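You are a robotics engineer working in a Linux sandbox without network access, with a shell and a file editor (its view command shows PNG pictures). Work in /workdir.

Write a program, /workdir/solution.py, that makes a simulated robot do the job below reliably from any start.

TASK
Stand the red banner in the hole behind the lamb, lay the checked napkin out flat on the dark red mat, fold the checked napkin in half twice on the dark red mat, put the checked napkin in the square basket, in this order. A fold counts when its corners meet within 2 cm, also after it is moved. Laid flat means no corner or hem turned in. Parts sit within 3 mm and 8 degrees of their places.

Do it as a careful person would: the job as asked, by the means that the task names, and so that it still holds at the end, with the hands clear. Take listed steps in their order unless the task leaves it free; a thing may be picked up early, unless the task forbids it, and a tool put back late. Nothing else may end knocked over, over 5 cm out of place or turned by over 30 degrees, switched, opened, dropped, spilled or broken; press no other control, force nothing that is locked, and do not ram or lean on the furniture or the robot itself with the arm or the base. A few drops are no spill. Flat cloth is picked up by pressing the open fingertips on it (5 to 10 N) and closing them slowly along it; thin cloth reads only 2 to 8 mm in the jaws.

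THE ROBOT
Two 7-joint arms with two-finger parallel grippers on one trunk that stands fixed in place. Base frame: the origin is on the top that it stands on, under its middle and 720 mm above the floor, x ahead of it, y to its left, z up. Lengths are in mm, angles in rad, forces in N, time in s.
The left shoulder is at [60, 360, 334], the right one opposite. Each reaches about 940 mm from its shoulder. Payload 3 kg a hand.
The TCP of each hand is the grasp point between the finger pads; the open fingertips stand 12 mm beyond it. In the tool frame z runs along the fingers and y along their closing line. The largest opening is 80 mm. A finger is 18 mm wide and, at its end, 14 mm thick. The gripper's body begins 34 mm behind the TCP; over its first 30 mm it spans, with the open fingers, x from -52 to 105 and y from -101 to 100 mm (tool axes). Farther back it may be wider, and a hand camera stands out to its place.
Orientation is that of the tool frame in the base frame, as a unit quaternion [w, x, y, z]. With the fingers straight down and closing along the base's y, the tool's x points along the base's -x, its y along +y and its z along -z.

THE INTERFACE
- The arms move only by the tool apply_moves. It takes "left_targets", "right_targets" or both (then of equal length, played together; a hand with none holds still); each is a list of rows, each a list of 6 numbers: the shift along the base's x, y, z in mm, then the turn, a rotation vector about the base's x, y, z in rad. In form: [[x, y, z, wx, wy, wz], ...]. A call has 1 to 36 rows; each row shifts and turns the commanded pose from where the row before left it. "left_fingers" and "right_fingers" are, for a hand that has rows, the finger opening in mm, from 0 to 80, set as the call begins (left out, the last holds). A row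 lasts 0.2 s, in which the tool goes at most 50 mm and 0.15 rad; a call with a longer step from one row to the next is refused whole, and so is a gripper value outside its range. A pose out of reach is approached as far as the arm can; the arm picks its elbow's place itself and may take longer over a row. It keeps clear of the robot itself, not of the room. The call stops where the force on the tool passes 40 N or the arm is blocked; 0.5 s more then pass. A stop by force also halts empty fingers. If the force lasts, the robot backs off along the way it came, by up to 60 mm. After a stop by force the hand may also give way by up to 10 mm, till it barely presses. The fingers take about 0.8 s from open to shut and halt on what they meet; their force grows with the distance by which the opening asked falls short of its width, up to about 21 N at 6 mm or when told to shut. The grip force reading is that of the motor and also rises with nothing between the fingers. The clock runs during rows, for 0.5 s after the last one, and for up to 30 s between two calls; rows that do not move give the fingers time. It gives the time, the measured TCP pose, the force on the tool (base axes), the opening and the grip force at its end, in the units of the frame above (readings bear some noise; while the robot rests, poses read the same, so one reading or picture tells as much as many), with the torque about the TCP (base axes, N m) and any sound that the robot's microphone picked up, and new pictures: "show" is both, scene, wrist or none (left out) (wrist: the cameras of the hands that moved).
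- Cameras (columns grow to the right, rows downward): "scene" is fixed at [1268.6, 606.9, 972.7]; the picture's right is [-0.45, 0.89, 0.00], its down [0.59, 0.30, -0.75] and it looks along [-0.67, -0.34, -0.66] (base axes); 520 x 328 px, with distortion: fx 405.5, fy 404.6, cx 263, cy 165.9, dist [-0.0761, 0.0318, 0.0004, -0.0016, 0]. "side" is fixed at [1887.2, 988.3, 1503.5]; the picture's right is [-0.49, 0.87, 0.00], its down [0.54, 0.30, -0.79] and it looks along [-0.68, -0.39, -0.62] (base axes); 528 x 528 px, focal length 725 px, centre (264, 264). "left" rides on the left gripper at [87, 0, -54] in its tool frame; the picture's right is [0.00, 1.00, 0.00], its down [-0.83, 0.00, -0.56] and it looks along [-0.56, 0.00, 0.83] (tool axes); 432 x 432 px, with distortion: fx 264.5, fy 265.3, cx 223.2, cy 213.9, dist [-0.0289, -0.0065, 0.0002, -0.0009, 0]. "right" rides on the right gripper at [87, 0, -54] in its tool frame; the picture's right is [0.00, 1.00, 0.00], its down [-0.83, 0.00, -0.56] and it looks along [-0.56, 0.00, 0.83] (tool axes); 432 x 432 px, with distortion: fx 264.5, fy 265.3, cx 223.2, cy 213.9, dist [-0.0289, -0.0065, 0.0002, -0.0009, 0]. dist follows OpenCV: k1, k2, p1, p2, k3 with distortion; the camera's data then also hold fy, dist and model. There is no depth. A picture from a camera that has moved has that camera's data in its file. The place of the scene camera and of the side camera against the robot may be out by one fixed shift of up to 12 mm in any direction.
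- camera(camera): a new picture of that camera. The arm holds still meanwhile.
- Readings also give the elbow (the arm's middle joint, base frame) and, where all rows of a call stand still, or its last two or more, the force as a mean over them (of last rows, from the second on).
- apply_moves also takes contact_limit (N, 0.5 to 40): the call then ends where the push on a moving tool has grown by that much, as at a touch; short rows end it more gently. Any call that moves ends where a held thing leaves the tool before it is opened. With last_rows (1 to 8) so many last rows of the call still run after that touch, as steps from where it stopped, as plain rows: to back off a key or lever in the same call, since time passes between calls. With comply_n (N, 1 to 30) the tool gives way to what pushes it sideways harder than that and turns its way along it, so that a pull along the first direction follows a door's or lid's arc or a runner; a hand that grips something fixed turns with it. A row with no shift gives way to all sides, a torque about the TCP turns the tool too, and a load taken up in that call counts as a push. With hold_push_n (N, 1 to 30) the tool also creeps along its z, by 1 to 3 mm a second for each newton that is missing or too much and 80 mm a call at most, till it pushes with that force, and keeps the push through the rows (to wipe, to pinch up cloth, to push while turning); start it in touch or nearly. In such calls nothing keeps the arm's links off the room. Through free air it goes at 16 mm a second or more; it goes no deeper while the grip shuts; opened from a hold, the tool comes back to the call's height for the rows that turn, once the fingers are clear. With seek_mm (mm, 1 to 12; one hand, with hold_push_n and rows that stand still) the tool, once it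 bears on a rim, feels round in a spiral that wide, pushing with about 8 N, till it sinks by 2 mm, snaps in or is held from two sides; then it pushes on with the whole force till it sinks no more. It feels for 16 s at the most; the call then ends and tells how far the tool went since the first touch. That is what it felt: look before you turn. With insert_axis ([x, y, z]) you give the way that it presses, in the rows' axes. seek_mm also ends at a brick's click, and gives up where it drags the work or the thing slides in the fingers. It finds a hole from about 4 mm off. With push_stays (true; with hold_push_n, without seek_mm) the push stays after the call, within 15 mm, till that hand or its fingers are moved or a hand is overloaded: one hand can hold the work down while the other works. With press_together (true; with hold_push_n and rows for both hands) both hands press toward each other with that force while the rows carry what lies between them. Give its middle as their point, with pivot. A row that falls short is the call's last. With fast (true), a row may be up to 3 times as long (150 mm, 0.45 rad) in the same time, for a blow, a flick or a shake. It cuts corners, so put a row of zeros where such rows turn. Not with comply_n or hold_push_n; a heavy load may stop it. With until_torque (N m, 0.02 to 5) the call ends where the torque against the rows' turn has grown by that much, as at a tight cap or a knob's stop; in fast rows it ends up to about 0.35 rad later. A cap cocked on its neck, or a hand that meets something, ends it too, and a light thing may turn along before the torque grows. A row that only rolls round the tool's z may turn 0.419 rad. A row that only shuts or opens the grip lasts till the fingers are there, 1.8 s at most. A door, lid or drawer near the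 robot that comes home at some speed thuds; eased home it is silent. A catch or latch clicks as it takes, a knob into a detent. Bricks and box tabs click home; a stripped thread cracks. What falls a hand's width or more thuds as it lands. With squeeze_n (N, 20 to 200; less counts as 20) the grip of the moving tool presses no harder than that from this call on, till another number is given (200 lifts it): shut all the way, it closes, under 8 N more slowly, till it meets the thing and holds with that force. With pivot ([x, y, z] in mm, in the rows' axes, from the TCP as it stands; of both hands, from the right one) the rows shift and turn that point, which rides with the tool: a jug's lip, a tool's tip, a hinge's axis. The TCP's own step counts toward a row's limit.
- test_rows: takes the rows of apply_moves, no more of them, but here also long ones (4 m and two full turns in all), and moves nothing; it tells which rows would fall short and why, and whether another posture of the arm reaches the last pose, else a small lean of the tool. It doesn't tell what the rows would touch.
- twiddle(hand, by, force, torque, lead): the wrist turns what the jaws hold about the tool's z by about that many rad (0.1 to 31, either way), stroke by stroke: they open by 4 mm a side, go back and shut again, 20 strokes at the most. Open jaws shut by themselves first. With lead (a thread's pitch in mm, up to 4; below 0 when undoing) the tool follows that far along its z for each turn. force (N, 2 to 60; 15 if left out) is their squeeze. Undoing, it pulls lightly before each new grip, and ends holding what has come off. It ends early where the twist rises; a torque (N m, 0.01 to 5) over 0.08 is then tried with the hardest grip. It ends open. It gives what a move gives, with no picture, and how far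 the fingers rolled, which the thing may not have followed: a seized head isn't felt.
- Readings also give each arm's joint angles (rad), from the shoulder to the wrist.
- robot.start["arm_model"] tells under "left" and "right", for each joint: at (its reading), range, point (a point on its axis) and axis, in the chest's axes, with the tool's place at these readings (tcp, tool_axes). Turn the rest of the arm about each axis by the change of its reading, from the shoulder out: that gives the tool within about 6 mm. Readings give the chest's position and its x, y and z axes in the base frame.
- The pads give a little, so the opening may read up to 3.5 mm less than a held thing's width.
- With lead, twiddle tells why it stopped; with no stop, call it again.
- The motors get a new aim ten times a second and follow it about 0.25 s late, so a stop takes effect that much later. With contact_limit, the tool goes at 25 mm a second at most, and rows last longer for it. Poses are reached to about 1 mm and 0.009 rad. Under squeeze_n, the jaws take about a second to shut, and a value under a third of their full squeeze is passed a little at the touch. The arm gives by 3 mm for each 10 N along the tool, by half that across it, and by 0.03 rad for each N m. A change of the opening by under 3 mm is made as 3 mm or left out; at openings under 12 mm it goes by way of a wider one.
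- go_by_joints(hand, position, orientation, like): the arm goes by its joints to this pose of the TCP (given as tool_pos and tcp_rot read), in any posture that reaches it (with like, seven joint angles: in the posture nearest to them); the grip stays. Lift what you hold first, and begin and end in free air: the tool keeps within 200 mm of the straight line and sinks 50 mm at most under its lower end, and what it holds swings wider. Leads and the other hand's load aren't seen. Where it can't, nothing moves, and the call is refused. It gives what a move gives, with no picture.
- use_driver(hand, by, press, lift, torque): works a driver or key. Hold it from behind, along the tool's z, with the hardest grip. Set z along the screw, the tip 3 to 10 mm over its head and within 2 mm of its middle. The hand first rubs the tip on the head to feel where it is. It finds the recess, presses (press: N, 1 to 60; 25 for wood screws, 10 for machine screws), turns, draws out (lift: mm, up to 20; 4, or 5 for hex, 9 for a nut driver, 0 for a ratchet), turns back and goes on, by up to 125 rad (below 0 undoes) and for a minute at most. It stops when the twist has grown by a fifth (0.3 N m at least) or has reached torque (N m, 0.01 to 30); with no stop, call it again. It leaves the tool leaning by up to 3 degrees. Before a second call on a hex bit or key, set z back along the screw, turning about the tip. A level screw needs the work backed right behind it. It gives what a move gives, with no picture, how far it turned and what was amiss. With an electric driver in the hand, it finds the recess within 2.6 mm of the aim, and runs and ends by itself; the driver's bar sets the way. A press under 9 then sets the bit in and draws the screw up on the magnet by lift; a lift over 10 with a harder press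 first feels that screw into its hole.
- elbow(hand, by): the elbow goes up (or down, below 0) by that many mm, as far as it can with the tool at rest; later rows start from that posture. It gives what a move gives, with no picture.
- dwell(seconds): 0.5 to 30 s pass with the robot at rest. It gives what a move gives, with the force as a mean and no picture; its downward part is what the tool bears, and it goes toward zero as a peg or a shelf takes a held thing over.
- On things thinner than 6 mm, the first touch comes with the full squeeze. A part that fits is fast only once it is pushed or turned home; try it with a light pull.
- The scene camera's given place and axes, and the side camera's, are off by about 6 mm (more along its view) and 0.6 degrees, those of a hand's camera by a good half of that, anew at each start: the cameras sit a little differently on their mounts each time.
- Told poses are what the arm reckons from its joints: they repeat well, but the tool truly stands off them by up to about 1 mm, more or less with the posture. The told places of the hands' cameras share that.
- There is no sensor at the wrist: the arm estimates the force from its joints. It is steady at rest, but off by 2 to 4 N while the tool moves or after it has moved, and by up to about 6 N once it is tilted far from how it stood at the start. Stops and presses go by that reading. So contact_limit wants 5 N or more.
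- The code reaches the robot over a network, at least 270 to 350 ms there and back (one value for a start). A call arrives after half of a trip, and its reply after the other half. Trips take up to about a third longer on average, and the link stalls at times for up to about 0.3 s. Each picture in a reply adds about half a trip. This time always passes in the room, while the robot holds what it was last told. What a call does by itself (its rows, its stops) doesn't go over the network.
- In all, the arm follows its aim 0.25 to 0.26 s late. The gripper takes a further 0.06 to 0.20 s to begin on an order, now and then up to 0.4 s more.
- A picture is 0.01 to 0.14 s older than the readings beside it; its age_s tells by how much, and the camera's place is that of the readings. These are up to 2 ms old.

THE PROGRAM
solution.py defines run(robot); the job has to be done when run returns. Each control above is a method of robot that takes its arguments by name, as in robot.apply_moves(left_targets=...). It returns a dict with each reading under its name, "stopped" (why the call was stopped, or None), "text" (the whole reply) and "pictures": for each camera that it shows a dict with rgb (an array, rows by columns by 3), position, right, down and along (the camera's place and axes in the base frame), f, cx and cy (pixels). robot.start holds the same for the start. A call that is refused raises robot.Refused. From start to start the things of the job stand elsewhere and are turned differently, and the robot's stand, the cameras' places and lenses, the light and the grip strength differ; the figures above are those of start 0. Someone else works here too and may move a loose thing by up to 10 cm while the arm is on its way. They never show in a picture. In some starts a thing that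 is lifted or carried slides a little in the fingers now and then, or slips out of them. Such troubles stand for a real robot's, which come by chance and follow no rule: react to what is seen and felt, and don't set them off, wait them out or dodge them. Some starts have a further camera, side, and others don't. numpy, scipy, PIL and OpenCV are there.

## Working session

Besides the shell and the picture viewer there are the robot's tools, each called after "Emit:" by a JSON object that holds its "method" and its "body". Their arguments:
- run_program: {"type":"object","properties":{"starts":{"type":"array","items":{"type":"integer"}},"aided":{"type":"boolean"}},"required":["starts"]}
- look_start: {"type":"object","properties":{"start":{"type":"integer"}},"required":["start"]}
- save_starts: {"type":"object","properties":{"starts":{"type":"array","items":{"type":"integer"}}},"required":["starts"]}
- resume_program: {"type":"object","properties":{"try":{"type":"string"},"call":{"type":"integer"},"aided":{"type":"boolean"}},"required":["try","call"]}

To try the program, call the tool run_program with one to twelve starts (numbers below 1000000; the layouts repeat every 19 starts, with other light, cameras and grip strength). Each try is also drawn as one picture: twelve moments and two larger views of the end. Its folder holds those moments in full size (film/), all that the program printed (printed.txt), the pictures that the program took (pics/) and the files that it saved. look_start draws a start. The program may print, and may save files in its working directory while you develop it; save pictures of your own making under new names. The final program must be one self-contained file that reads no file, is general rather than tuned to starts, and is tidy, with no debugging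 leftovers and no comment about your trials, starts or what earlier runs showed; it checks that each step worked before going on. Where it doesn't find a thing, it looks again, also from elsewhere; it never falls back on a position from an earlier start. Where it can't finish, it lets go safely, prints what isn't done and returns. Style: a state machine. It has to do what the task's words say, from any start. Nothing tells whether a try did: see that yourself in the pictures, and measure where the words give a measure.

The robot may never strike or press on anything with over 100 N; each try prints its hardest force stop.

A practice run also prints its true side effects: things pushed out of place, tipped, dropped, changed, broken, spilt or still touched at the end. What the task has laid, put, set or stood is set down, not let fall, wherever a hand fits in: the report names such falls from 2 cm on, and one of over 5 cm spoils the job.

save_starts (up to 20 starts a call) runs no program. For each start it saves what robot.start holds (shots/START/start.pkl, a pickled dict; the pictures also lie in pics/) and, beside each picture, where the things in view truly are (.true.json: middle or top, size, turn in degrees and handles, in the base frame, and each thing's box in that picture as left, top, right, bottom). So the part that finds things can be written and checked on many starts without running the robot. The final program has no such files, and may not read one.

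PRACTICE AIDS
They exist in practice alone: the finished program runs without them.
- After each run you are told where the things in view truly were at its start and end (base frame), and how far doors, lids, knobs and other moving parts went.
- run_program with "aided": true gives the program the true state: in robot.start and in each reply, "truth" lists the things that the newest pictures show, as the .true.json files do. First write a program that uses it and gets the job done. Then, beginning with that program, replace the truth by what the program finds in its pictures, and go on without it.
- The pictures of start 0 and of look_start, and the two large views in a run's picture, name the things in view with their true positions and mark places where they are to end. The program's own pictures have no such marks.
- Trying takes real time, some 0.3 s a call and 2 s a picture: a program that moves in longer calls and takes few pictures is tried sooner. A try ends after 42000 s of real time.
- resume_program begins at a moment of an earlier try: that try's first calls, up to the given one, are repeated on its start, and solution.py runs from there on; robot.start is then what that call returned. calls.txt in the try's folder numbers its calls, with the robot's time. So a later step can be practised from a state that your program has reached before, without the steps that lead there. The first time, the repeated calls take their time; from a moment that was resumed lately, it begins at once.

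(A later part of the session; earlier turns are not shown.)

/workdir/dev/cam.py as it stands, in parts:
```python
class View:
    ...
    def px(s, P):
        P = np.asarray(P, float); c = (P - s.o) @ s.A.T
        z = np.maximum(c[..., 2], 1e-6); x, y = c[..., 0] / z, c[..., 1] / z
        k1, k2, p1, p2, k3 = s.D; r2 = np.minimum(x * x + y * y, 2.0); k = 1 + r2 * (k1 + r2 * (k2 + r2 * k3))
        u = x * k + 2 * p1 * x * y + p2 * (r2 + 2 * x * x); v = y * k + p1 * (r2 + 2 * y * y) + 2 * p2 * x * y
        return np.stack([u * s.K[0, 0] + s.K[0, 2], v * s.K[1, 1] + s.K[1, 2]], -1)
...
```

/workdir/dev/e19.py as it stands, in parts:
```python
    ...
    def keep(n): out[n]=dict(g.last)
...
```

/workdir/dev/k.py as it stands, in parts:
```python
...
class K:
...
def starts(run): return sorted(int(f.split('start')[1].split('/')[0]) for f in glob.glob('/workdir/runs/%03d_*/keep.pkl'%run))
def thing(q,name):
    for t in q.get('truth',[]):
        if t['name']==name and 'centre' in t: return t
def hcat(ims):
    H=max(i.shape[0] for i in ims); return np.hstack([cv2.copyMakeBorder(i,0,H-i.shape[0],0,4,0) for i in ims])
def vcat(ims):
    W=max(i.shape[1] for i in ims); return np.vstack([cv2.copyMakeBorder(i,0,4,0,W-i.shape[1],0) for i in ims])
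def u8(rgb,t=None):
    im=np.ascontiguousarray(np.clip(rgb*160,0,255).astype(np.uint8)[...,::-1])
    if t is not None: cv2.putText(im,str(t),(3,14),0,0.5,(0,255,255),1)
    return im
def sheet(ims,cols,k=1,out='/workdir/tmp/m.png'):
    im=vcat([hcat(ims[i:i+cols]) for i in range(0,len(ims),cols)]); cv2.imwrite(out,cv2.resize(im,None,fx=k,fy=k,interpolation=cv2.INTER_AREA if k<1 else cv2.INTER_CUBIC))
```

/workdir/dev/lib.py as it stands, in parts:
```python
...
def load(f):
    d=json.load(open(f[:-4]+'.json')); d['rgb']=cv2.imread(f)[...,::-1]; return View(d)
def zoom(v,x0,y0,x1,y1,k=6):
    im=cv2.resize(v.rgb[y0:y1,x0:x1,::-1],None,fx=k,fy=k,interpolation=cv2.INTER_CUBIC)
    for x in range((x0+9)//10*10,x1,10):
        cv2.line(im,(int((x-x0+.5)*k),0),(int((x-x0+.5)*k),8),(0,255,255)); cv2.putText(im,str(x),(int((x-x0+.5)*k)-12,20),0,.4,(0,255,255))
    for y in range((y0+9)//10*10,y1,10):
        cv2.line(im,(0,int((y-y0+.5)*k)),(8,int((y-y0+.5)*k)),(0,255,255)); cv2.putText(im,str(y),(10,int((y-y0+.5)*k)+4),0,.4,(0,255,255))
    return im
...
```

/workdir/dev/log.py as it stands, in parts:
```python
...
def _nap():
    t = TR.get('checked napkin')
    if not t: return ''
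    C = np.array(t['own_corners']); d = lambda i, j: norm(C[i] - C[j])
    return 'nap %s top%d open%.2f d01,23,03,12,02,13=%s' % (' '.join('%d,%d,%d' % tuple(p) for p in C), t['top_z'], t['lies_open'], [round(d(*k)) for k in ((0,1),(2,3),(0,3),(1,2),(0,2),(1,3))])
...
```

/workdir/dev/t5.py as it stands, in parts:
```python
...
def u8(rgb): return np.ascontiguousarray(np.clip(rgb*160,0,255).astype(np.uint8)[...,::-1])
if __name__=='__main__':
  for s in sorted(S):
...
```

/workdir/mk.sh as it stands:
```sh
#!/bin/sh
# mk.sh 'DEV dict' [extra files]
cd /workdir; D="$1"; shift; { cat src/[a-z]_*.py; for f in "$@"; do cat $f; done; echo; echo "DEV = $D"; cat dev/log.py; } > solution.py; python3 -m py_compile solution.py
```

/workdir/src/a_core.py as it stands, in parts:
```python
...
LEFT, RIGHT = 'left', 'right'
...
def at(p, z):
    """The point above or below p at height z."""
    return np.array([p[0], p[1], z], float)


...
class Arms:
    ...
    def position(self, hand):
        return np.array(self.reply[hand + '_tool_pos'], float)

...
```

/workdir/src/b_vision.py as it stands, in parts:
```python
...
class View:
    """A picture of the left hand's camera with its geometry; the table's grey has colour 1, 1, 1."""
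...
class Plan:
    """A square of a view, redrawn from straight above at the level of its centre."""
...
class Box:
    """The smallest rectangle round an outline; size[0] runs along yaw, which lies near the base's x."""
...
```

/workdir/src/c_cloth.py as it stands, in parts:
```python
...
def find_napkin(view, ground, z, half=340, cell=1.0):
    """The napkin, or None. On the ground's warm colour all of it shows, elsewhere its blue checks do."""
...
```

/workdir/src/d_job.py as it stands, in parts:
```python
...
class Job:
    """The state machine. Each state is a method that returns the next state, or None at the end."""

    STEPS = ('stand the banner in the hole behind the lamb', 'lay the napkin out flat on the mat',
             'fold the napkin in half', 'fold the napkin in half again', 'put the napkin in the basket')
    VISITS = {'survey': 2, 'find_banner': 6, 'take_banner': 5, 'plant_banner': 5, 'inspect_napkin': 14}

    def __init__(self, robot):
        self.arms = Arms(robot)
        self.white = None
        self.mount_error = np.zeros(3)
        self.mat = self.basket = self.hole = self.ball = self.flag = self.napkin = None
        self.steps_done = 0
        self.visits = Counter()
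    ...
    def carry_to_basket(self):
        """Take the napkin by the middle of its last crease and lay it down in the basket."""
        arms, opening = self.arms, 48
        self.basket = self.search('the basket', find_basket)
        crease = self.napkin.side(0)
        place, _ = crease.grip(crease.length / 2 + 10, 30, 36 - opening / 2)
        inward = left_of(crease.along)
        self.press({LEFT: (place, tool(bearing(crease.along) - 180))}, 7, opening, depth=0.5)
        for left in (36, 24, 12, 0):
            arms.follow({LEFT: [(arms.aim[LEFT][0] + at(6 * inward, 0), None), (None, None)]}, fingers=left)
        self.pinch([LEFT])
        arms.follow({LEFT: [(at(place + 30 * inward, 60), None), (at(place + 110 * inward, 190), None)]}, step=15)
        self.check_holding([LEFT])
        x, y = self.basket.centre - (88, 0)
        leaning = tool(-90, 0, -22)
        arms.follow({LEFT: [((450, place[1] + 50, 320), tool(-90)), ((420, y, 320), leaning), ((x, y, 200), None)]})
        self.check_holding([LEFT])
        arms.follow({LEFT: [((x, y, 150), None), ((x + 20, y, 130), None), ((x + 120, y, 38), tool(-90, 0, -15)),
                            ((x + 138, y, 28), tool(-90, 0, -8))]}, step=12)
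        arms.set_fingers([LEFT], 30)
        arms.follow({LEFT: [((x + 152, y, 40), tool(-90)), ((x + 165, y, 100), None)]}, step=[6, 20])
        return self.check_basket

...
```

Emit:
{"method": "run_program", "body": {"starts": [101,102,109,110,112,113], "aided": true}}

```text
start 101: the program ran to its end; ended at 195 s after 61 calls; force stops 1, the hardest at 55 N; side effects: none; picture: runs/031_start101/film.png
truly, at the start (base frame, mm): plaster lamb middle [268.0, 437.0, 40.0], turned 177.0 degrees; easter banner middle [476.0, 413.0, 73.0], turned -57.0 degrees; checked napkin middle [599.0, 522.0, 11.0], its own corners [[504.0, 640.0, 1.0], [507.0, 424.0, 1.0], [690.0, 392.0, 1.0], [683.0, 627.0, 1.0]], 48% lying open; dark red mat top [394.0, 46.0, 4.0], turned -91.0 degrees; square basket top [361.0, 613.0, 5.0], turned -90.0 degrees; dark red mat middle [394.0, 46.0, 2.0], turned -91.0 degrees; dye bowl middle [290.0, 950.0, 80.0], turned 0.0 degrees; square basket middle [361.0, 613.0, 15.0], turned -90.0 degrees
truly, at the end (base frame, mm): plaster lamb middle [268.0, 437.0, 40.0], turned 176.0 degrees; easter banner middle [339.0, 440.0, 71.0], turned 14.0 degrees; checked napkin middle [471.0, -58.0, 7.0], its own corners [[622.0, 84.0, 5.0], [336.0, 82.0, 12.0], [349.0, -205.0, 6.0], [613.0, -182.0, 5.0]], 90% lying open; dark red mat top [394.0, 46.0, 4.0], turned -91.0 degrees; square basket top [361.0, 613.0, 5.0], turned -90.0 degrees; small t-shirt middle [369.0, -384.0, 52.0], its own corners (two of the hem, then the upper outer ends) [[479.0, -359.0, 55.0], [476.0, -434.0, 49.0], [397.0, -451.0, 51.0], [400.0, -321.0, 52.0]], the middle of its top edge [480.0, -382.0, 51.0], 29% lying open; folded t-shirt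 middle [376.0, -382.0, 31.0], turned -89.0 degrees; folded t-shirt middle [387.0, -389.0, 10.0], turned -91.0 degrees; dark red mat middle [394.0, 46.0, 2.0], turned -91.0 degrees
spread_napkin: a move stopped: stopped in row 3 (left hand): the held thing left the tool; the commanded pose is now the measured one
spread_napkin: a move stopped: stopped in row 1 (left hand): the force on the tool passed its limit at 55 N (the readings are from after the stop); the commanded pose is now the measured one
Giving up: spread_napkin does not succeed.
Not done: lay the napkin out flat on the mat.
Not done: fold the napkin in half.
Not done: fold the napkin in half again.
Not done: put the napkin in the basket.
survey find_banne take_banne plant_bann check_bann [0.48] fetch_napk [0.75] spread_nap [0.90] spread_nap [0.90] spread_nap [0.90] t=195 real 427

start 102: the program ran to its end; ended at 199 s after 66 calls; force stops 0; side effects: none; picture: runs/031_start102/film.png
truly, at the start (base frame, mm): plaster lamb middle [273.0, 198.0, 40.0], turned 173.0 degrees; easter banner middle [403.0, 216.0, 73.0], turned -95.0 degrees; checked napkin middle [599.0, 322.0, 11.0], its own corners [[504.0, 440.0, 1.0], [507.0, 224.0, 1.0], [690.0, 192.0, 1.0], [683.0, 427.0, 1.0]], 48% lying open; dark red mat top [402.0, -154.0, 4.0], turned -90.0 degrees; square basket top [361.0, 413.0, 5.0], turned -90.0 degrees; square basket middle [361.0, 413.0, 15.0], turned -90.0 degrees; banner block middle [405.0, 243.0, 12.0], turned -95.0 degrees
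truly, at the end (base frame, mm): plaster lamb middle [273.0, 198.0, 40.0], turned 173.0 degrees; easter banner middle [339.0, 176.0, 71.0], turned -38.0 degrees; checked napkin middle [519.0, -143.0, 7.0], its own corners [[583.0, 17.0, 5.0], [389.0, -5.0, 20.0], [390.0, -289.0, 17.0], [582.0, -274.0, 18.0]], 79% lying open; dark red mat top [402.0, -154.0, 4.0], turned -90.0 degrees; square basket top [361.0, 413.0, 5.0], turned -90.0 degrees; small t-shirt middle [369.0, -584.0, 52.0], its own corners (two of the hem, then the upper outer ends) [[479.0, -559.0, 55.0], [476.0, -634.0, 49.0], [397.0, -651.0, 51.0], [400.0, -521.0, 52.0]], the middle of its top edge [480.0, -582.0, 51.0], 29% lying open; folded t-shirt middle [376.0, -582.0, 31.0], turned -89.0 degrees; dark red mat middle [402.0, -154.0, 2.0], turned -90.0 degrees; folded t-shirt middle [387.0, -589.0, 10.0], turned -91.0 degrees
spread_napkin: the left hand holds no cloth
Giving up: spread_napkin does not succeed.
Not done: lay the napkin out flat on the mat.
Not done: fold the napkin in half.
Not done: fold the napkin in half again.
Not done: put the napkin in the basket.
survey find_banne take_banne plant_bann check_bann [0.48] fetch_napk [0.71] spread_nap [0.72] spread_nap [0.76] spread_nap [0.79] t=199 real 480

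start 109: the program ran to its end; ended at 162 s after 54 calls; force stops 2, the hardest at 77 N; side effects: none; picture: runs/031_start109/film.png
truly, at the start (base frame, mm): plaster lamb middle [251.0, 217.0, 40.0], turned -159.0 degrees; easter banner middle [406.0, 202.0, 73.0], turned -100.0 degrees; checked napkin middle [599.0, 322.0, 11.0], its own corners [[504.0, 440.0, 1.0], [507.0, 224.0, 1.0], [690.0, 192.0, 1.0], [683.0, 427.0, 1.0]], 48% lying open; dark red mat top [420.0, -154.0, 4.0], turned -91.0 degrees; square basket top [361.0, 413.0, 5.0], turned -90.0 degrees; dark red mat middle [420.0, -154.0, 2.0], turned -91.0 degrees; square basket middle [361.0, 413.0, 15.0], turned -90.0 degrees; banner block middle [411.0, 229.0, 12.0], turned -100.0 degrees; white egg middle [546.0, 742.0, 71.0], turned 0.0 degrees
truly, at the end (base frame, mm): plaster lamb middle [251.0, 217.0, 40.0], turned -159.0 degrees; easter banner middle [315.0, 219.0, 71.0], turned -33.0 degrees; checked napkin middle [451.0, -117.0, 8.0], its own corners [[568.0, 54.0, 5.0], [418.0, 1.0, 5.0], [371.0, -273.0, 5.0], [597.0, -207.0, 5.0]], 74% lying open; dark red mat top [420.0, -154.0, 4.0], turned -91.0 degrees; square basket top [361.0, 413.0, 5.0], turned -90.0 degrees; small t-shirt middle [369.0, -584.0, 52.0], its own corners (two of the hem, then the upper outer ends) [[479.0, -559.0, 55.0], [476.0, -634.0, 49.0], [397.0, -651.0, 51.0], [400.0, -521.0, 52.0]], the middle of its top edge [480.0, -582.0, 51.0], 29% lying open; dark red mat middle [420.0, -154.0, 2.0], turned -91.0 degrees; folded t-shirt middle [376.0, -582.0, 31.0], turned -89.0 degrees; folded t-shirt middle [387.0, -589.0, 10.0], turned -91.0 degrees; banner block middle [410.0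, 229.0, 12.0], turned -100.0 degrees
spread_napkin: the left hand holds no cloth
spread_napkin: a move stopped: stopped in row 16 (right hand): the force on the tool passed its limit at 50 N (the readings are from after the stop); the commanded pose is now the measured one
spread_napkin: a move stopped: stopped in row 16 (right hand): the force on the tool passed its limit at 77 N (the readings are from after the stop); the commanded pose is now the measured one
Giving up: spread_napkin does not succeed.
Not done: lay the napkin out flat on the mat.
Not done: fold the napkin in half.
Not done: fold the napkin in half again.
Not done: put the napkin in the basket.
survey find_banne take_banne plant_bann check_bann [0.48] fetch_napk [0.77] spread_nap [0.75] spread_nap [0.75] spread_nap [0.74] t=162 real 336

start 110: the program ran to its end; ended at 175 s after 57 calls; force stops 0; side effects: none; picture: runs/031_start110/film.png
truly, at the start (base frame, mm): plaster lamb middle [286.0, 211.0, 40.0], turned -159.0 degrees; easter banner middle [460.0, 209.0, 73.0], turned -105.0 degrees; checked napkin middle [599.0, 322.0, 11.0], its own corners [[504.0, 440.0, 1.0], [507.0, 224.0, 1.0], [690.0, 192.0, 1.0], [683.0, 427.0, 1.0]], 48% lying open; dark red mat top [432.0, -155.0, 4.0], turned -90.0 degrees; square basket top [361.0, 413.0, 5.0], turned -90.0 degrees; square basket middle [361.0, 413.0, 15.0], turned -90.0 degrees; dark red mat middle [432.0, -155.0, 2.0], turned -90.0 degrees; white egg middle [546.0, 742.0, 71.0], turned 0.0 degrees; white egg middle [494.0, 794.0, 71.0], turned 0.0 degrees; banner block middle [467.0, 235.0, 12.0], turned -105.0 degrees; dye bowl middle [290.0, 750.0, 80.0], turned 0.0 degrees; boiled egg tray middle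 [520.0, 820.0, 50.0], turned 90.0 degrees; white egg middle [546.0, 846.0, 71.0], turned 0.0 degrees
truly, at the end (base frame, mm): plaster lamb middle [286.0, 211.0, 40.0], turned -159.0 degrees; easter banner middle [352.0, 216.0, 71.0], turned -26.0 degrees; checked napkin middle [467.0, -118.0, 7.0], its own corners [[594.0, -15.0, 5.0], [328.0, 26.0, 10.0], [326.0, -268.0, 5.0], [618.0, -244.0, 6.0]], 93% lying open; dark red mat top [432.0, -155.0, 4.0], turned -90.0 degrees; square basket top [361.0, 413.0, 5.0], turned -90.0 degrees; small t-shirt middle [369.0, -584.0, 52.0], its own corners (two of the hem, then the upper outer ends) [[479.0, -559.0, 55.0], [476.0, -634.0, 49.0], [397.0, -651.0, 51.0], [400.0, -521.0, 52.0]], the middle of its top edge [480.0, -582.0, 51.0], 29% lying open; folded t-shirt middle [376.0, -582.0, 31.0], turned -89.0 degrees; dark red mat middle [432.0, -155.0, 2.0], turned -90.0 degrees; folded t-shirt middle [387.0, -589.0, 10.0], turned -91.0 degrees
spread_napkin: the left hand fell short of its aim
spread_napkin: the left hand fell short of its aim
Giving up: spread_napkin does not succeed.
Not done: lay the napkin out flat on the mat.
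Not done: fold the napkin in half.
Not done: fold the napkin in half again.
Not done: put the napkin in the basket.
survey find_banne take_banne plant_bann check_bann [0.48] fetch_napk [0.73] spread_nap [0.96] spread_nap [0.93] spread_nap [0.93] t=175 real 369

start 112: the program ran to its end; ended at 265 s after 84 calls; force stops 0; side effects: none; picture: runs/031_start112/film.png
truly, at the start (base frame, mm): plaster lamb middle [267.0, 217.0, 40.0], turned -179.0 degrees; easter banner middle [392.0, 206.0, 73.0], turned -73.0 degrees; checked napkin middle [599.0, 322.0, 11.0], its own corners [[504.0, 440.0, 1.0], [507.0, 224.0, 1.0], [690.0, 192.0, 1.0], [683.0, 427.0, 1.0]], 48% lying open; dark red mat top [424.0, -152.0, 4.0], turned -92.0 degrees; square basket top [361.0, 413.0, 5.0], turned -90.0 degrees; square basket middle [361.0, 413.0, 15.0], turned -90.0 degrees; white egg middle [546.0, 742.0, 71.0], turned 0.0 degrees; dark red mat middle [424.0, -152.0, 2.0], turned -92.0 degrees; dye bowl middle [290.0, 750.0, 80.0], turned 0.0 degrees; white egg middle [494.0, 794.0, 71.0], turned 0.0 degrees; banner block middle [383.0, 232.0, 12.0], turned -73.0 degrees; boiled egg tray middle [520.0, 820.0, 50.0], turned 90.0 degrees
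truly, at the end (base frame, mm): plaster lamb middle [266.0, 217.0, 40.0], turned -179.0 degrees; easter banner middle [335.0, 205.0, 71.0], turned -27.0 degrees; checked napkin middle [369.0, 399.0, 15.0], its own corners [[308.0, 479.0, 9.0], [286.0, 453.0, 10.0], [288.0, 469.0, 10.0], [306.0, 416.0, 6.0]], 25% lying open; dark red mat top [424.0, -152.0, 4.0], turned -92.0 degrees; square basket top [361.0, 413.0, 5.0], turned -90.0 degrees; square basket middle [361.0, 413.0, 15.0], turned -90.0 degrees; banner block middle [383.0, 231.0, 12.0], turned -73.0 degrees; small t-shirt middle [369.0, -584.0, 52.0], its own corners (two of the hem, then the upper outer ends) [[479.0, -559.0, 55.0], [476.0, -634.0, 49.0], [397.0, -651.0, 51.0], [400.0, -521.0, 52.0]], the middle of its top edge [480.0, -582.0, 51.0], 29% lying open; folded t-shirt middle [376.0, -582.0, 31.0], turned -89.0 degrees; folded t-shirt middle [387.0, -589.0, 10.0], turned -91.0 degrees; white egg middle [546.0, 742.0, 71.0], turned 0.0 degrees; dye bowl middle [290.0, 750.0, 80.0], turned 0.0 degrees; white egg middle [494.0, 794.0, 71.0], turned 0.0 degrees; dark red mat middle [424.0, -152.0, 2.0], turned -92.0 degrees
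survey find_banne take_banne plant_bann check_bann [0.48] fetch_napk [0.72] spread_nap [0.97] fold_once [0.52/6,10] fold_again [0.25/26] carry_to_b [0.25/63] t=265 real 689

start 113: the program ran to its end; ended at 263 s after 84 calls; force stops 0; side effects: none; picture: runs/031_start113/film.png
truly, at the start (base frame, mm): plaster lamb middle [271.0, 226.0, 40.0], turned 153.0 degrees; easter banner middle [408.0, 218.0, 73.0], turned -81.0 degrees; checked napkin middle [599.0, 322.0, 11.0], its own corners [[504.0, 440.0, 1.0], [507.0, 224.0, 1.0], [690.0, 192.0, 1.0], [683.0, 427.0, 1.0]], 48% lying open; dark red mat top [406.0, -148.0, 4.0], turned -91.0 degrees; square basket top [361.0, 413.0, 5.0], turned -90.0 degrees; square basket middle [361.0, 413.0, 15.0], turned -90.0 degrees; white egg middle [546.0, 742.0, 71.0], turned 0.0 degrees; dye bowl middle [290.0, 750.0, 80.0], turned 0.0 degrees; white egg middle [494.0, 794.0, 71.0], turned 0.0 degrees; boiled egg tray middle [520.0, 820.0, 50.0], turned 90.0 degrees; white egg middle [546.0, 846.0, 71.0], turned 0.0 degrees; dark red mat middle [406.0, -148.0, 2.0], turned -91.0 degrees; banner block middle [404.0, 245.0, 12.0], turned -81.0 degrees
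truly, at the end (base frame, mm): plaster lamb middle [270.0, 226.0, 40.0], turned 153.0 degrees; easter banner middle [333.0, 191.0, 71.0], turned -31.0 degrees; checked napkin middle [367.0, 398.0, 14.0], its own corners [[294.0, 474.0, 6.0], [283.0, 446.0, 6.0], [286.0, 449.0, 6.0], [290.0, 457.0, 6.0]], 25% lying open; dark red mat top [406.0, -148.0, 4.0], turned -91.0 degrees; square basket top [361.0, 413.0, 5.0], turned -90.0 degrees; square basket middle [361.0, 413.0, 15.0], turned -90.0 degrees; banner block middle [404.0, 245.0, 12.0], turned -81.0 degrees; small t-shirt middle [369.0, -584.0, 52.0], its own corners (two of the hem, then the upper outer ends) [[479.0, -559.0, 55.0], [476.0, -634.0, 49.0], [397.0, -651.0, 51.0], [400.0, -521.0, 52.0]], the middle of its top edge [480.0, -582.0, 51.0], 29% lying open; folded t-shirt middle [376.0, -582.0, 31.0], turned -89.0 degrees; folded t-shirt middle [387.0, -589.0, 10.0], turned -91.0 degrees; white egg middle [546.0, 742.0, 71.0], turned 0.0 degrees; dye bowl middle [290.0, 750.0, 80.0], turned 0.0 degrees; white egg middle [494.0, 794.0, 71.0], turned 0.0 degrees
survey find_banne take_banne plant_bann check_bann [0.48] fetch_napk [0.73] spread_nap [0.99] fold_once [0.52/5,12] fold_again [0.25/8] carry_to_b [0.25/30] t=263 real 654
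```

```bash
cd /workdir/dev; cat > st.py <<'E'
from k import *
def planim(v,c,half=190,cell=1.25,t=None,q=None):
    p=Plan(v,at(c,5),half,cell); im=u8(p.rgb)
    n=q and thing(q,'checked napkin')
    if n:
        for i,P in enumerate(n['own_corners']): cv2.circle(im,tuple(int(x) for x in (np.array(P[:2])-p.low)/cell),3,[(0,255,0),(0,255,255),(255,0,255),(255,255,0)][i],1)
    im=np.ascontiguousarray(im.transpose(1,0,2)[::-1,::-1])
    if t is not None: cv2.putText(im,str(t),(3,14),0,0.5,(0,255,255),1)
    return im
if __name__=='__main__':
    run=int(sys.argv[1]); rows=[]
    for s in [int(a) for a in sys.argv[2:]] or starts(run):
        k=K(run,s); ims=[]
        for i,(n,st,q) in enumerate(k.keep):
            if st in ('inspect_napkin','check_basket') and (i+1==len(k.keep) or k.keep[i+1][1]!=st):
                v=View(q,k.white,k.err); t=thing(q,'checked napkin'); N=find_napkin(v,k.mat,5); c=N.box.centre if N else v.origin
                if not ims and c[1]>k.mat.centre[1]+380 and st!='check_basket': continue
                ims.append(planim(v,c,t='%d #%d'%(s,n),q=q))
        if ims: rows.append(hcat(ims[:6]))
    cv2.imwrite('/workdir/tmp/m.png',vcat(rows))
E
python3 st.py 31
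```

```text
(no output)
```

View /workdir/tmp/m.png

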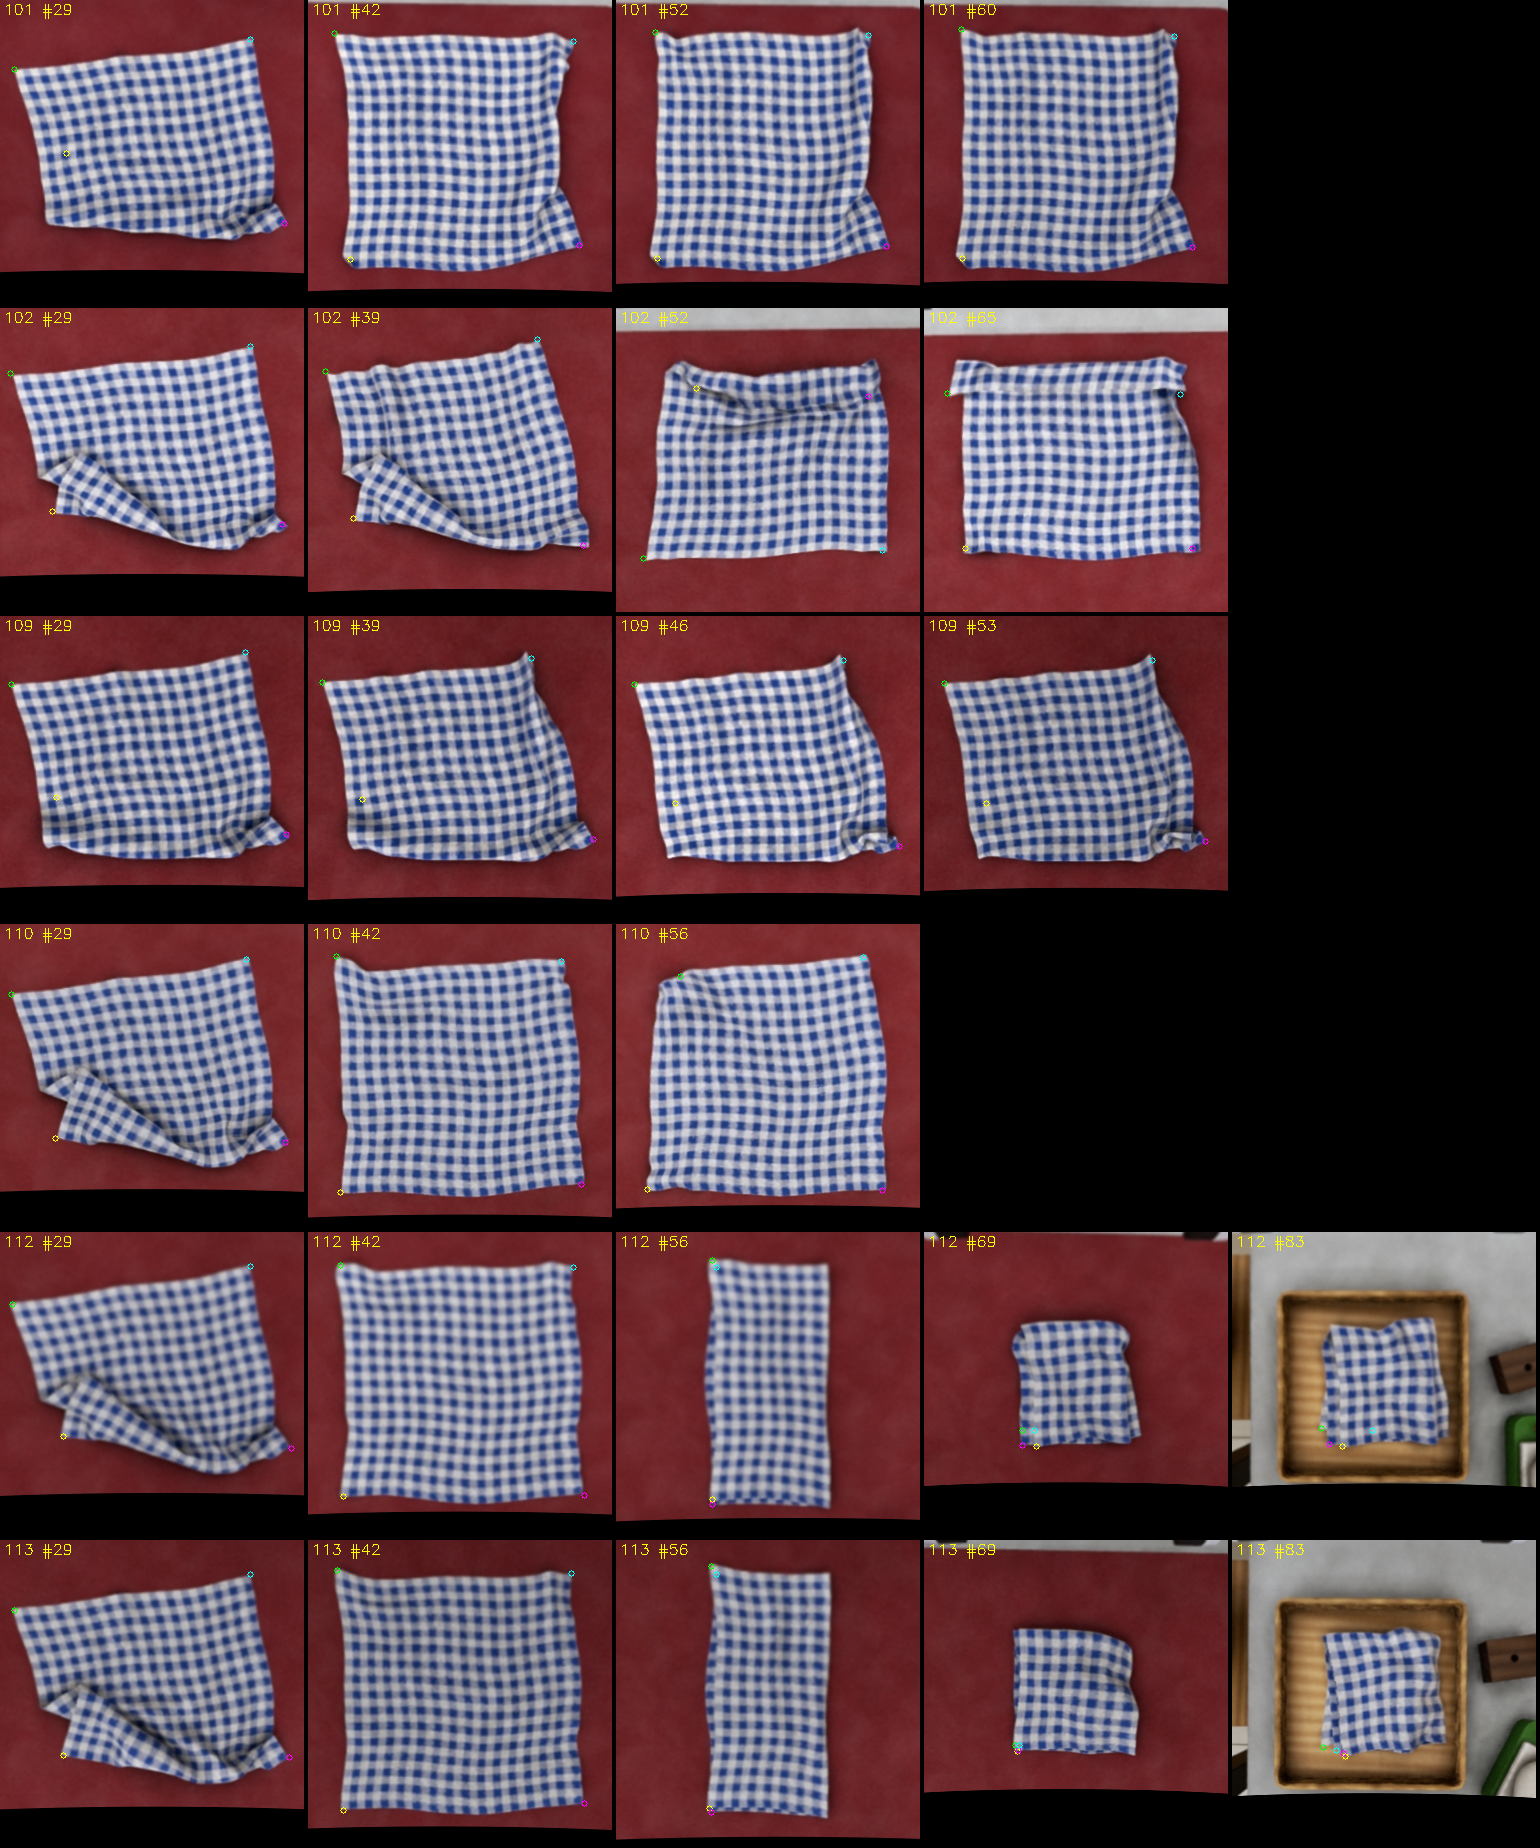

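```bash
cd /workdir; sed -n '/fold_again/,$p' runs/031_start113/log.txt | cut -c1-200; sed -n 66,72p runs/031_start113/calls.txt | cut -c1-150
cat > dev/res.py <<'E'
# res.py RUN START steps_done 'DEV extras' [files]: builds a solution that resumes with exp(job) (default: run from inspect_napkin)
import sys,pickle,subprocess,numpy as np
run,start,done=map(int,sys.argv[1:4]); w,e,mat,_=pickle.load(open('/workdir/runs/%03d_start%d/keep.pkl'%(run,start),'rb'))
open('/workdir/tmp/res_.py','w').write(f'''

def exp(job): job.run(job.inspect_napkin if {done} else job.find_banner)
def resume(job):
    job.white=np.array({w.tolist()}); job.mount_error=np.array({e.tolist()}); job.mat=Box(np.array({mat.tolist()})); job.steps_done={done}
    job.napkin=(job.arms.position(LEFT)[:2]+(-66,0),300)
    exp(job)
''')
subprocess.run(['/workdir/mk.sh',"{'resume':resume,%s}"%sys.argv[4],'tmp/res_.py']+sys.argv[5:])
E
python3 dev/res.py 31 113 3 "'pics':['carry_to_basket']"
```

```text
== fold_again after call 56
  #57 t178 l [461.7, -41.5, 200.9] F[-1, -3, 1] w56.0 
  #58 t182 r [450.4, -163.8, 202.4] F[2, 0, -2] w56.0 
  #59 t186 l [461.7, -41.9, 20.0] F[-1, -1, 3] w56.0 | r [450.5, -163.8, 20.5] F[1, 0, -3] w56.0 
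      nap 612,-35,5 311,-34,5 306,-36,5 601,-41,5 top17 open0.53 d01,23,03,12,02,13=[301, 295, 13, 5, 306, 290]
  #60 t193 l [461.5, -41.9, 20.0] F[-4, -1, 5] w4.8 | r [450.6, -163.7, 20.8] F[1, 1, -2] w2.0 
  #61 t195 l [461.4, -41.9, 60.6] F[-1, 0, 1] w4.5 | r [450.2, -163.7, 62.3] F[1, 2, -3] w2.0 
  #62 t197 l [461.4, -41.4, 175.7] F[1, -1, 1] w4.5 | r [450.7, -164.1, 177.5] F[-2, 2, -3] w2.0 
  #63 t199 l [381.7, -43.0, 175.9] F[0, -1, 0] w4.5 | r [379.1, -165.2, 177.9] F[2, 2, -2] w2.0 
  #64 t204 l [551.6, -43.0, 28.7] F[-2, -1, 1] w4.8 | r [548.8, -165.1, 30.6] F[-1, 1, -2] w2.0 
  #65 t206 l [551.4, -43.1, 28.6] F[-2, -1, 1] w39.8 | r [548.7, -165.1, 30.5] F[-1, 0, -2] w40.0 
  #66 t208 l [581.1, -42.9, 82.1] F[-2, -2, 0] w39.8 | r [578.3, -165.5, 83.4] F[1, 1, -3] w40.0 
  #67 t210 l [581.0, -3.1, 201.6] F[-1, -1, 0] w39.8 | r [578.5, -205.5, 203.6] F[1, 2, -2] w40.0 
== inspect_napkin after call 67
  #68 t214 r [478.5, -480.8, 303.5] F[0, 1, -1] w40.0 
  #69 t218 l [557.7, -104.5, 213.6] F[1, -1, 1] w79.8 
      nap 423,-37,5 416,-39,6 417,-41,5 423,-42,5 top38 open0.25 d01,23,03,12,02,13=[7, 6, 5, 2, 7, 8]
   seen share 0.247 box [154. 158.] sides [(148, 9, 112), (152, 3, 89), (152, 2, 87), (137, 6, 88)] corners [[548.0, -182.0], [568.0, -36.0], [416.0, -35.0], [411.0, -187.0]]
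== carry_to_basket after call 69
  #70 t222 l [484.0, 329.8, 427.5] F[1, -1, 1] w79.8 
  #71 t227 l [557.1, -101.6, 200.7] F[0, -1, 0] w47.8 
  #72 t231 l [557.2, -101.1, 20.1] F[0, -1, 2] w47.8 
      nap 423,-37,5 416,-38,6 417,-40,5 423,-42,5 top37 open0.24 d01,23,03,12,02,13=[7, 6, 5, 2, 7, 8]
  #73 t232 l [551.0, -100.8, 20.1] F[1, 0, 1] w35.5 
  #74 t233 l [545.7, -99.3, 20.2] F[0, -1, 1] w23.8 
  #75 t235 l [539.7, -99.3, 20.6] F[2, -1, 2] w12.8 
  #76 t237 l [535.5, -98.5, 23.1] F[2, -1, 7] w7.5 
  #77 t239 l [535.5, -98.5, 23.1] F[2, -1, 7] w7.5 
  #78 t242 l [448.5, -86.1, 190.3] F[0, -1, 1] w2.8 
  #79 t247 l [275.4, 412.2, 200.3] F[1, 0, 0] w2.8 
  #80 t252 l [414.3, 412.0, 29.5] F[-2, 1, 6] w2.8 
  #81 t254 l [414.5, 411.6, 30.2] F[0, 1, 1] w29.8 
  #82 t257 l [440.3, 411.5, 100.7] F[0, 0, 0] w29.8 
== check_basket after call 82
  #83 t261 l [430.6, 412.2, 221.6] F[-1, 0, 0] w80.0 
      nap 294,474,6 283,446,6 286,449,6 290,457,6 top35 open0.25 d01,23,03,12,02,13=[30, 9, 17, 4, 26, 13]
   seen share 0.231 box [155. 153.] sides [(146, 9, 91), (138, 6, 88), (152, 13, 117), (132, 8, 92)] corners [[433.0, 326.0], [435.0, 472.0], [297.0, 473.0], [300.0, 322.0]]
  #84 t263 l [430.6, 412.2, 221.6] F[-1, 0, 0] w50.0 | r [478.6, -480.6, 303.2] F[2, 0, -1] w50.0 
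66 208.3 s apply_moves
67 209.9 s apply_moves
68 214.1 s apply_moves
69 218.4 s apply_moves
70 222.2 s apply_moves
71 227.0 s apply_moves
72 230.7 s apply_moves
```

Emit:
{"method": "resume_program", "body": {"try": "031_start113", "call": 69, "aided": true}}

```text
start 113: the program ran to its end; ended at 294 s after 25 calls; force stops 0; side effects: none; picture: runs/032_start113/film.png
truly, at the start (base frame, mm): plaster lamb middle [271.0, 226.0, 40.0], turned 153.0 degrees; easter banner middle [408.0, 218.0, 73.0], turned -81.0 degrees; checked napkin middle [599.0, 322.0, 11.0], its own corners [[504.0, 440.0, 1.0], [507.0, 224.0, 1.0], [690.0, 192.0, 1.0], [683.0, 427.0, 1.0]], 48% lying open; dark red mat top [406.0, -148.0, 4.0], turned -91.0 degrees; square basket top [361.0, 413.0, 5.0], turned -90.0 degrees; square basket middle [361.0, 413.0, 15.0], turned -90.0 degrees; white egg middle [546.0, 742.0, 71.0], turned 0.0 degrees; dye bowl middle [290.0, 750.0, 80.0], turned 0.0 degrees; white egg middle [494.0, 794.0, 71.0], turned 0.0 degrees; boiled egg tray middle [520.0, 820.0, 50.0], turned 90.0 degrees; white egg middle [546.0, 846.0, 71.0], turned 0.0 degrees; dark red mat middle [406.0, -148.0, 2.0], turned -91.0 degrees; banner block middle [404.0, 245.0, 12.0], turned -81.0 degrees
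truly, at the end (base frame, mm): plaster lamb middle [270.0, 226.0, 40.0], turned 153.0 degrees; easter banner middle [333.0, 191.0, 71.0], turned -31.0 degrees; checked napkin middle [360.0, 404.0, 13.0], its own corners [[291.0, 487.0, 6.0], [285.0, 468.0, 6.0], [292.0, 469.0, 8.0], [292.0, 472.0, 7.0]], 26% lying open; dark red mat top [406.0, -148.0, 4.0], turned -91.0 degrees; square basket top [361.0, 413.0, 5.0], turned -90.0 degrees; square basket middle [361.0, 413.0, 15.0], turned -90.0 degrees; banner block middle [404.0, 245.0, 12.0], turned -81.0 degrees; small t-shirt middle [369.0, -584.0, 52.0], its own corners (two of the hem, then the upper outer ends) [[479.0, -559.0, 55.0], [476.0, -634.0, 49.0], [397.0, -651.0, 51.0], [400.0, -521.0, 52.0]], the middle of its top edge [480.0, -582.0, 51.0], 29% lying open; folded t-shirt middle [376.0, -582.0, 31.0], turned -89.0 degrees; folded t-shirt middle [387.0, -589.0, 10.0], turned -91.0 degrees; white egg middle [546.0, 742.0, 71.0], turned 0.0 degrees; dye bowl middle [290.0, 750.0, 80.0], turned 0.0 degrees; white egg middle [494.0, 794.0, 71.0], turned 0.0 degrees
carry_to_basket: a move stopped: stopped in row 2 (left hand): the held thing left the tool; the commanded pose is now the measured one
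[0.25/8] carry_to_b [0.25/11] carry_to_b [0.26/20] t=294 real 234
```

```bash
cd /workdir; grep -v "seen\|mat\|banner\|lamb" runs/032_start113/log.txt | sed 's/d01,23,03,12,02,13=//' | cut -c1-130 | tail -24; cd runs/032_start113/pics; ls *scene.png | tr '\n' ' '
```

```text
  #12 t256 l [541.8, -96.2, 198.5] F[0, -1, 2] w48.0 
  #13 t259 l [542.2, -96.7, 19.0] F[-1, -1, 5] w48.0 
      nap 421,-36,5 410,-38,5 411,-40,5 418,-41,5 top34 open0.24 [11, 7, 6, 2, 11, 9]
  #14 t261 l [537.6, -96.3, 18.7] F[1, 0, 5] w35.8 
  #15 t262 l [531.6, -95.9, 18.8] F[1, -1, 4] w23.5 
      nap 421,-36,5 411,-37,5 412,-40,5 418,-41,5 top34 open0.24 [10, 6, 6, 3, 10, 8]
  #16 t264 l [525.3, -95.3, 18.9] F[2, -1, 5] w11.8 
      nap 420,-36,5 410,-37,5 411,-40,5 417,-41,5 top35 open0.23 [10, 6, 6, 3, 10, 8]
  #17 t266 l [518.9, -95.1, 18.8] F[4, -2, 4] w4.5 
      nap 416,-35,5 406,-37,5 407,-39,5 413,-40,5 top36 open0.22 [10, 6, 6, 2, 10, 8]
  #18 t269 l [518.9, -95.1, 18.8] F[4, -2, 4] w4.5 
  #19 t272 l [432.0, -91.4, 188.1] F[0, -1, 0] w3.8 
      nap 445,-23,54 417,-39,54 425,-43,55 436,-33,55 top201 open0.08 [32, 15, 13, 9, 28, 20]
  #20 t278 l [271.1, 413.5, 198.1] F[2, -1, 0] w3.8 
      nap 290,473,61 257,466,66 263,461,66 277,468,65 top211 open0.09 [34, 16, 14, 8, 30, 20]
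  #21 t283 l [409.2, 413.5, 25.7] F[-1, -1, 2] w3.8 
      nap 291,487,6 286,468,7 292,469,8 292,472,7 top39 open0.24 [20, 3, 15, 6, 18, 7]
  #22 t285 l [409.1, 413.8, 25.6] F[0, 0, 2] w29.8 
      nap 291,487,6 285,468,6 291,469,8 292,472,7 top33 open0.26 [20, 3, 15, 6, 18, 8]
  #23 t287 l [435.9, 413.6, 97.7] F[0, -1, -1] w29.8 
      nap 291,487,6 285,468,6 292,469,8 292,472,7 top33 open0.26 [20, 3, 15, 7, 18, 8]
== check_basket after call 23
  #24 t292 l [425.6, 413.9, 219.7] F[0, 0, 0] w79.8 
  #25 t294 l [425.6, 413.8, 219.6] F[0, 0, 0] w49.8 | r [478.4, -480.9, 303.1] F[-1, 1, -2] w50.0 
098_scene.png 099_scene.png 100_scene.png 101_scene.png 102_scene.png 103_scene.png 104_scene.png 105_scene.png 107_scene.png 108_scene.png 109_scene.png 110_scene.png 111_scene.png 112_scene.png 113_scene.png 114_scene.png 115_scene.png 116_scene.png 117_scene.png 118_scene.png 119_scene.png 
```

```bash
cd /workdir/dev; python3 -c "
from lib import *
d='../runs/032_start113/pics/'
ims=[]
for n,P in ((114,(432,-91,130)),(115,(271,413,130))):
    v=load(d+'%d_scene.png'%n); u,w=v.px(P).astype(int); ims.append(zoom(v,u-36,w-36,u+36,w+36,6))
cv2.imwrite('../tmp/m.png',vcat([hcat([cv2.imread(d+'%03d_left.png'%n) for n in (108,112,114)]),hcat(ims+[cv2.imread(d+'116_left.png')])]))"
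```

```text
(no output)
```

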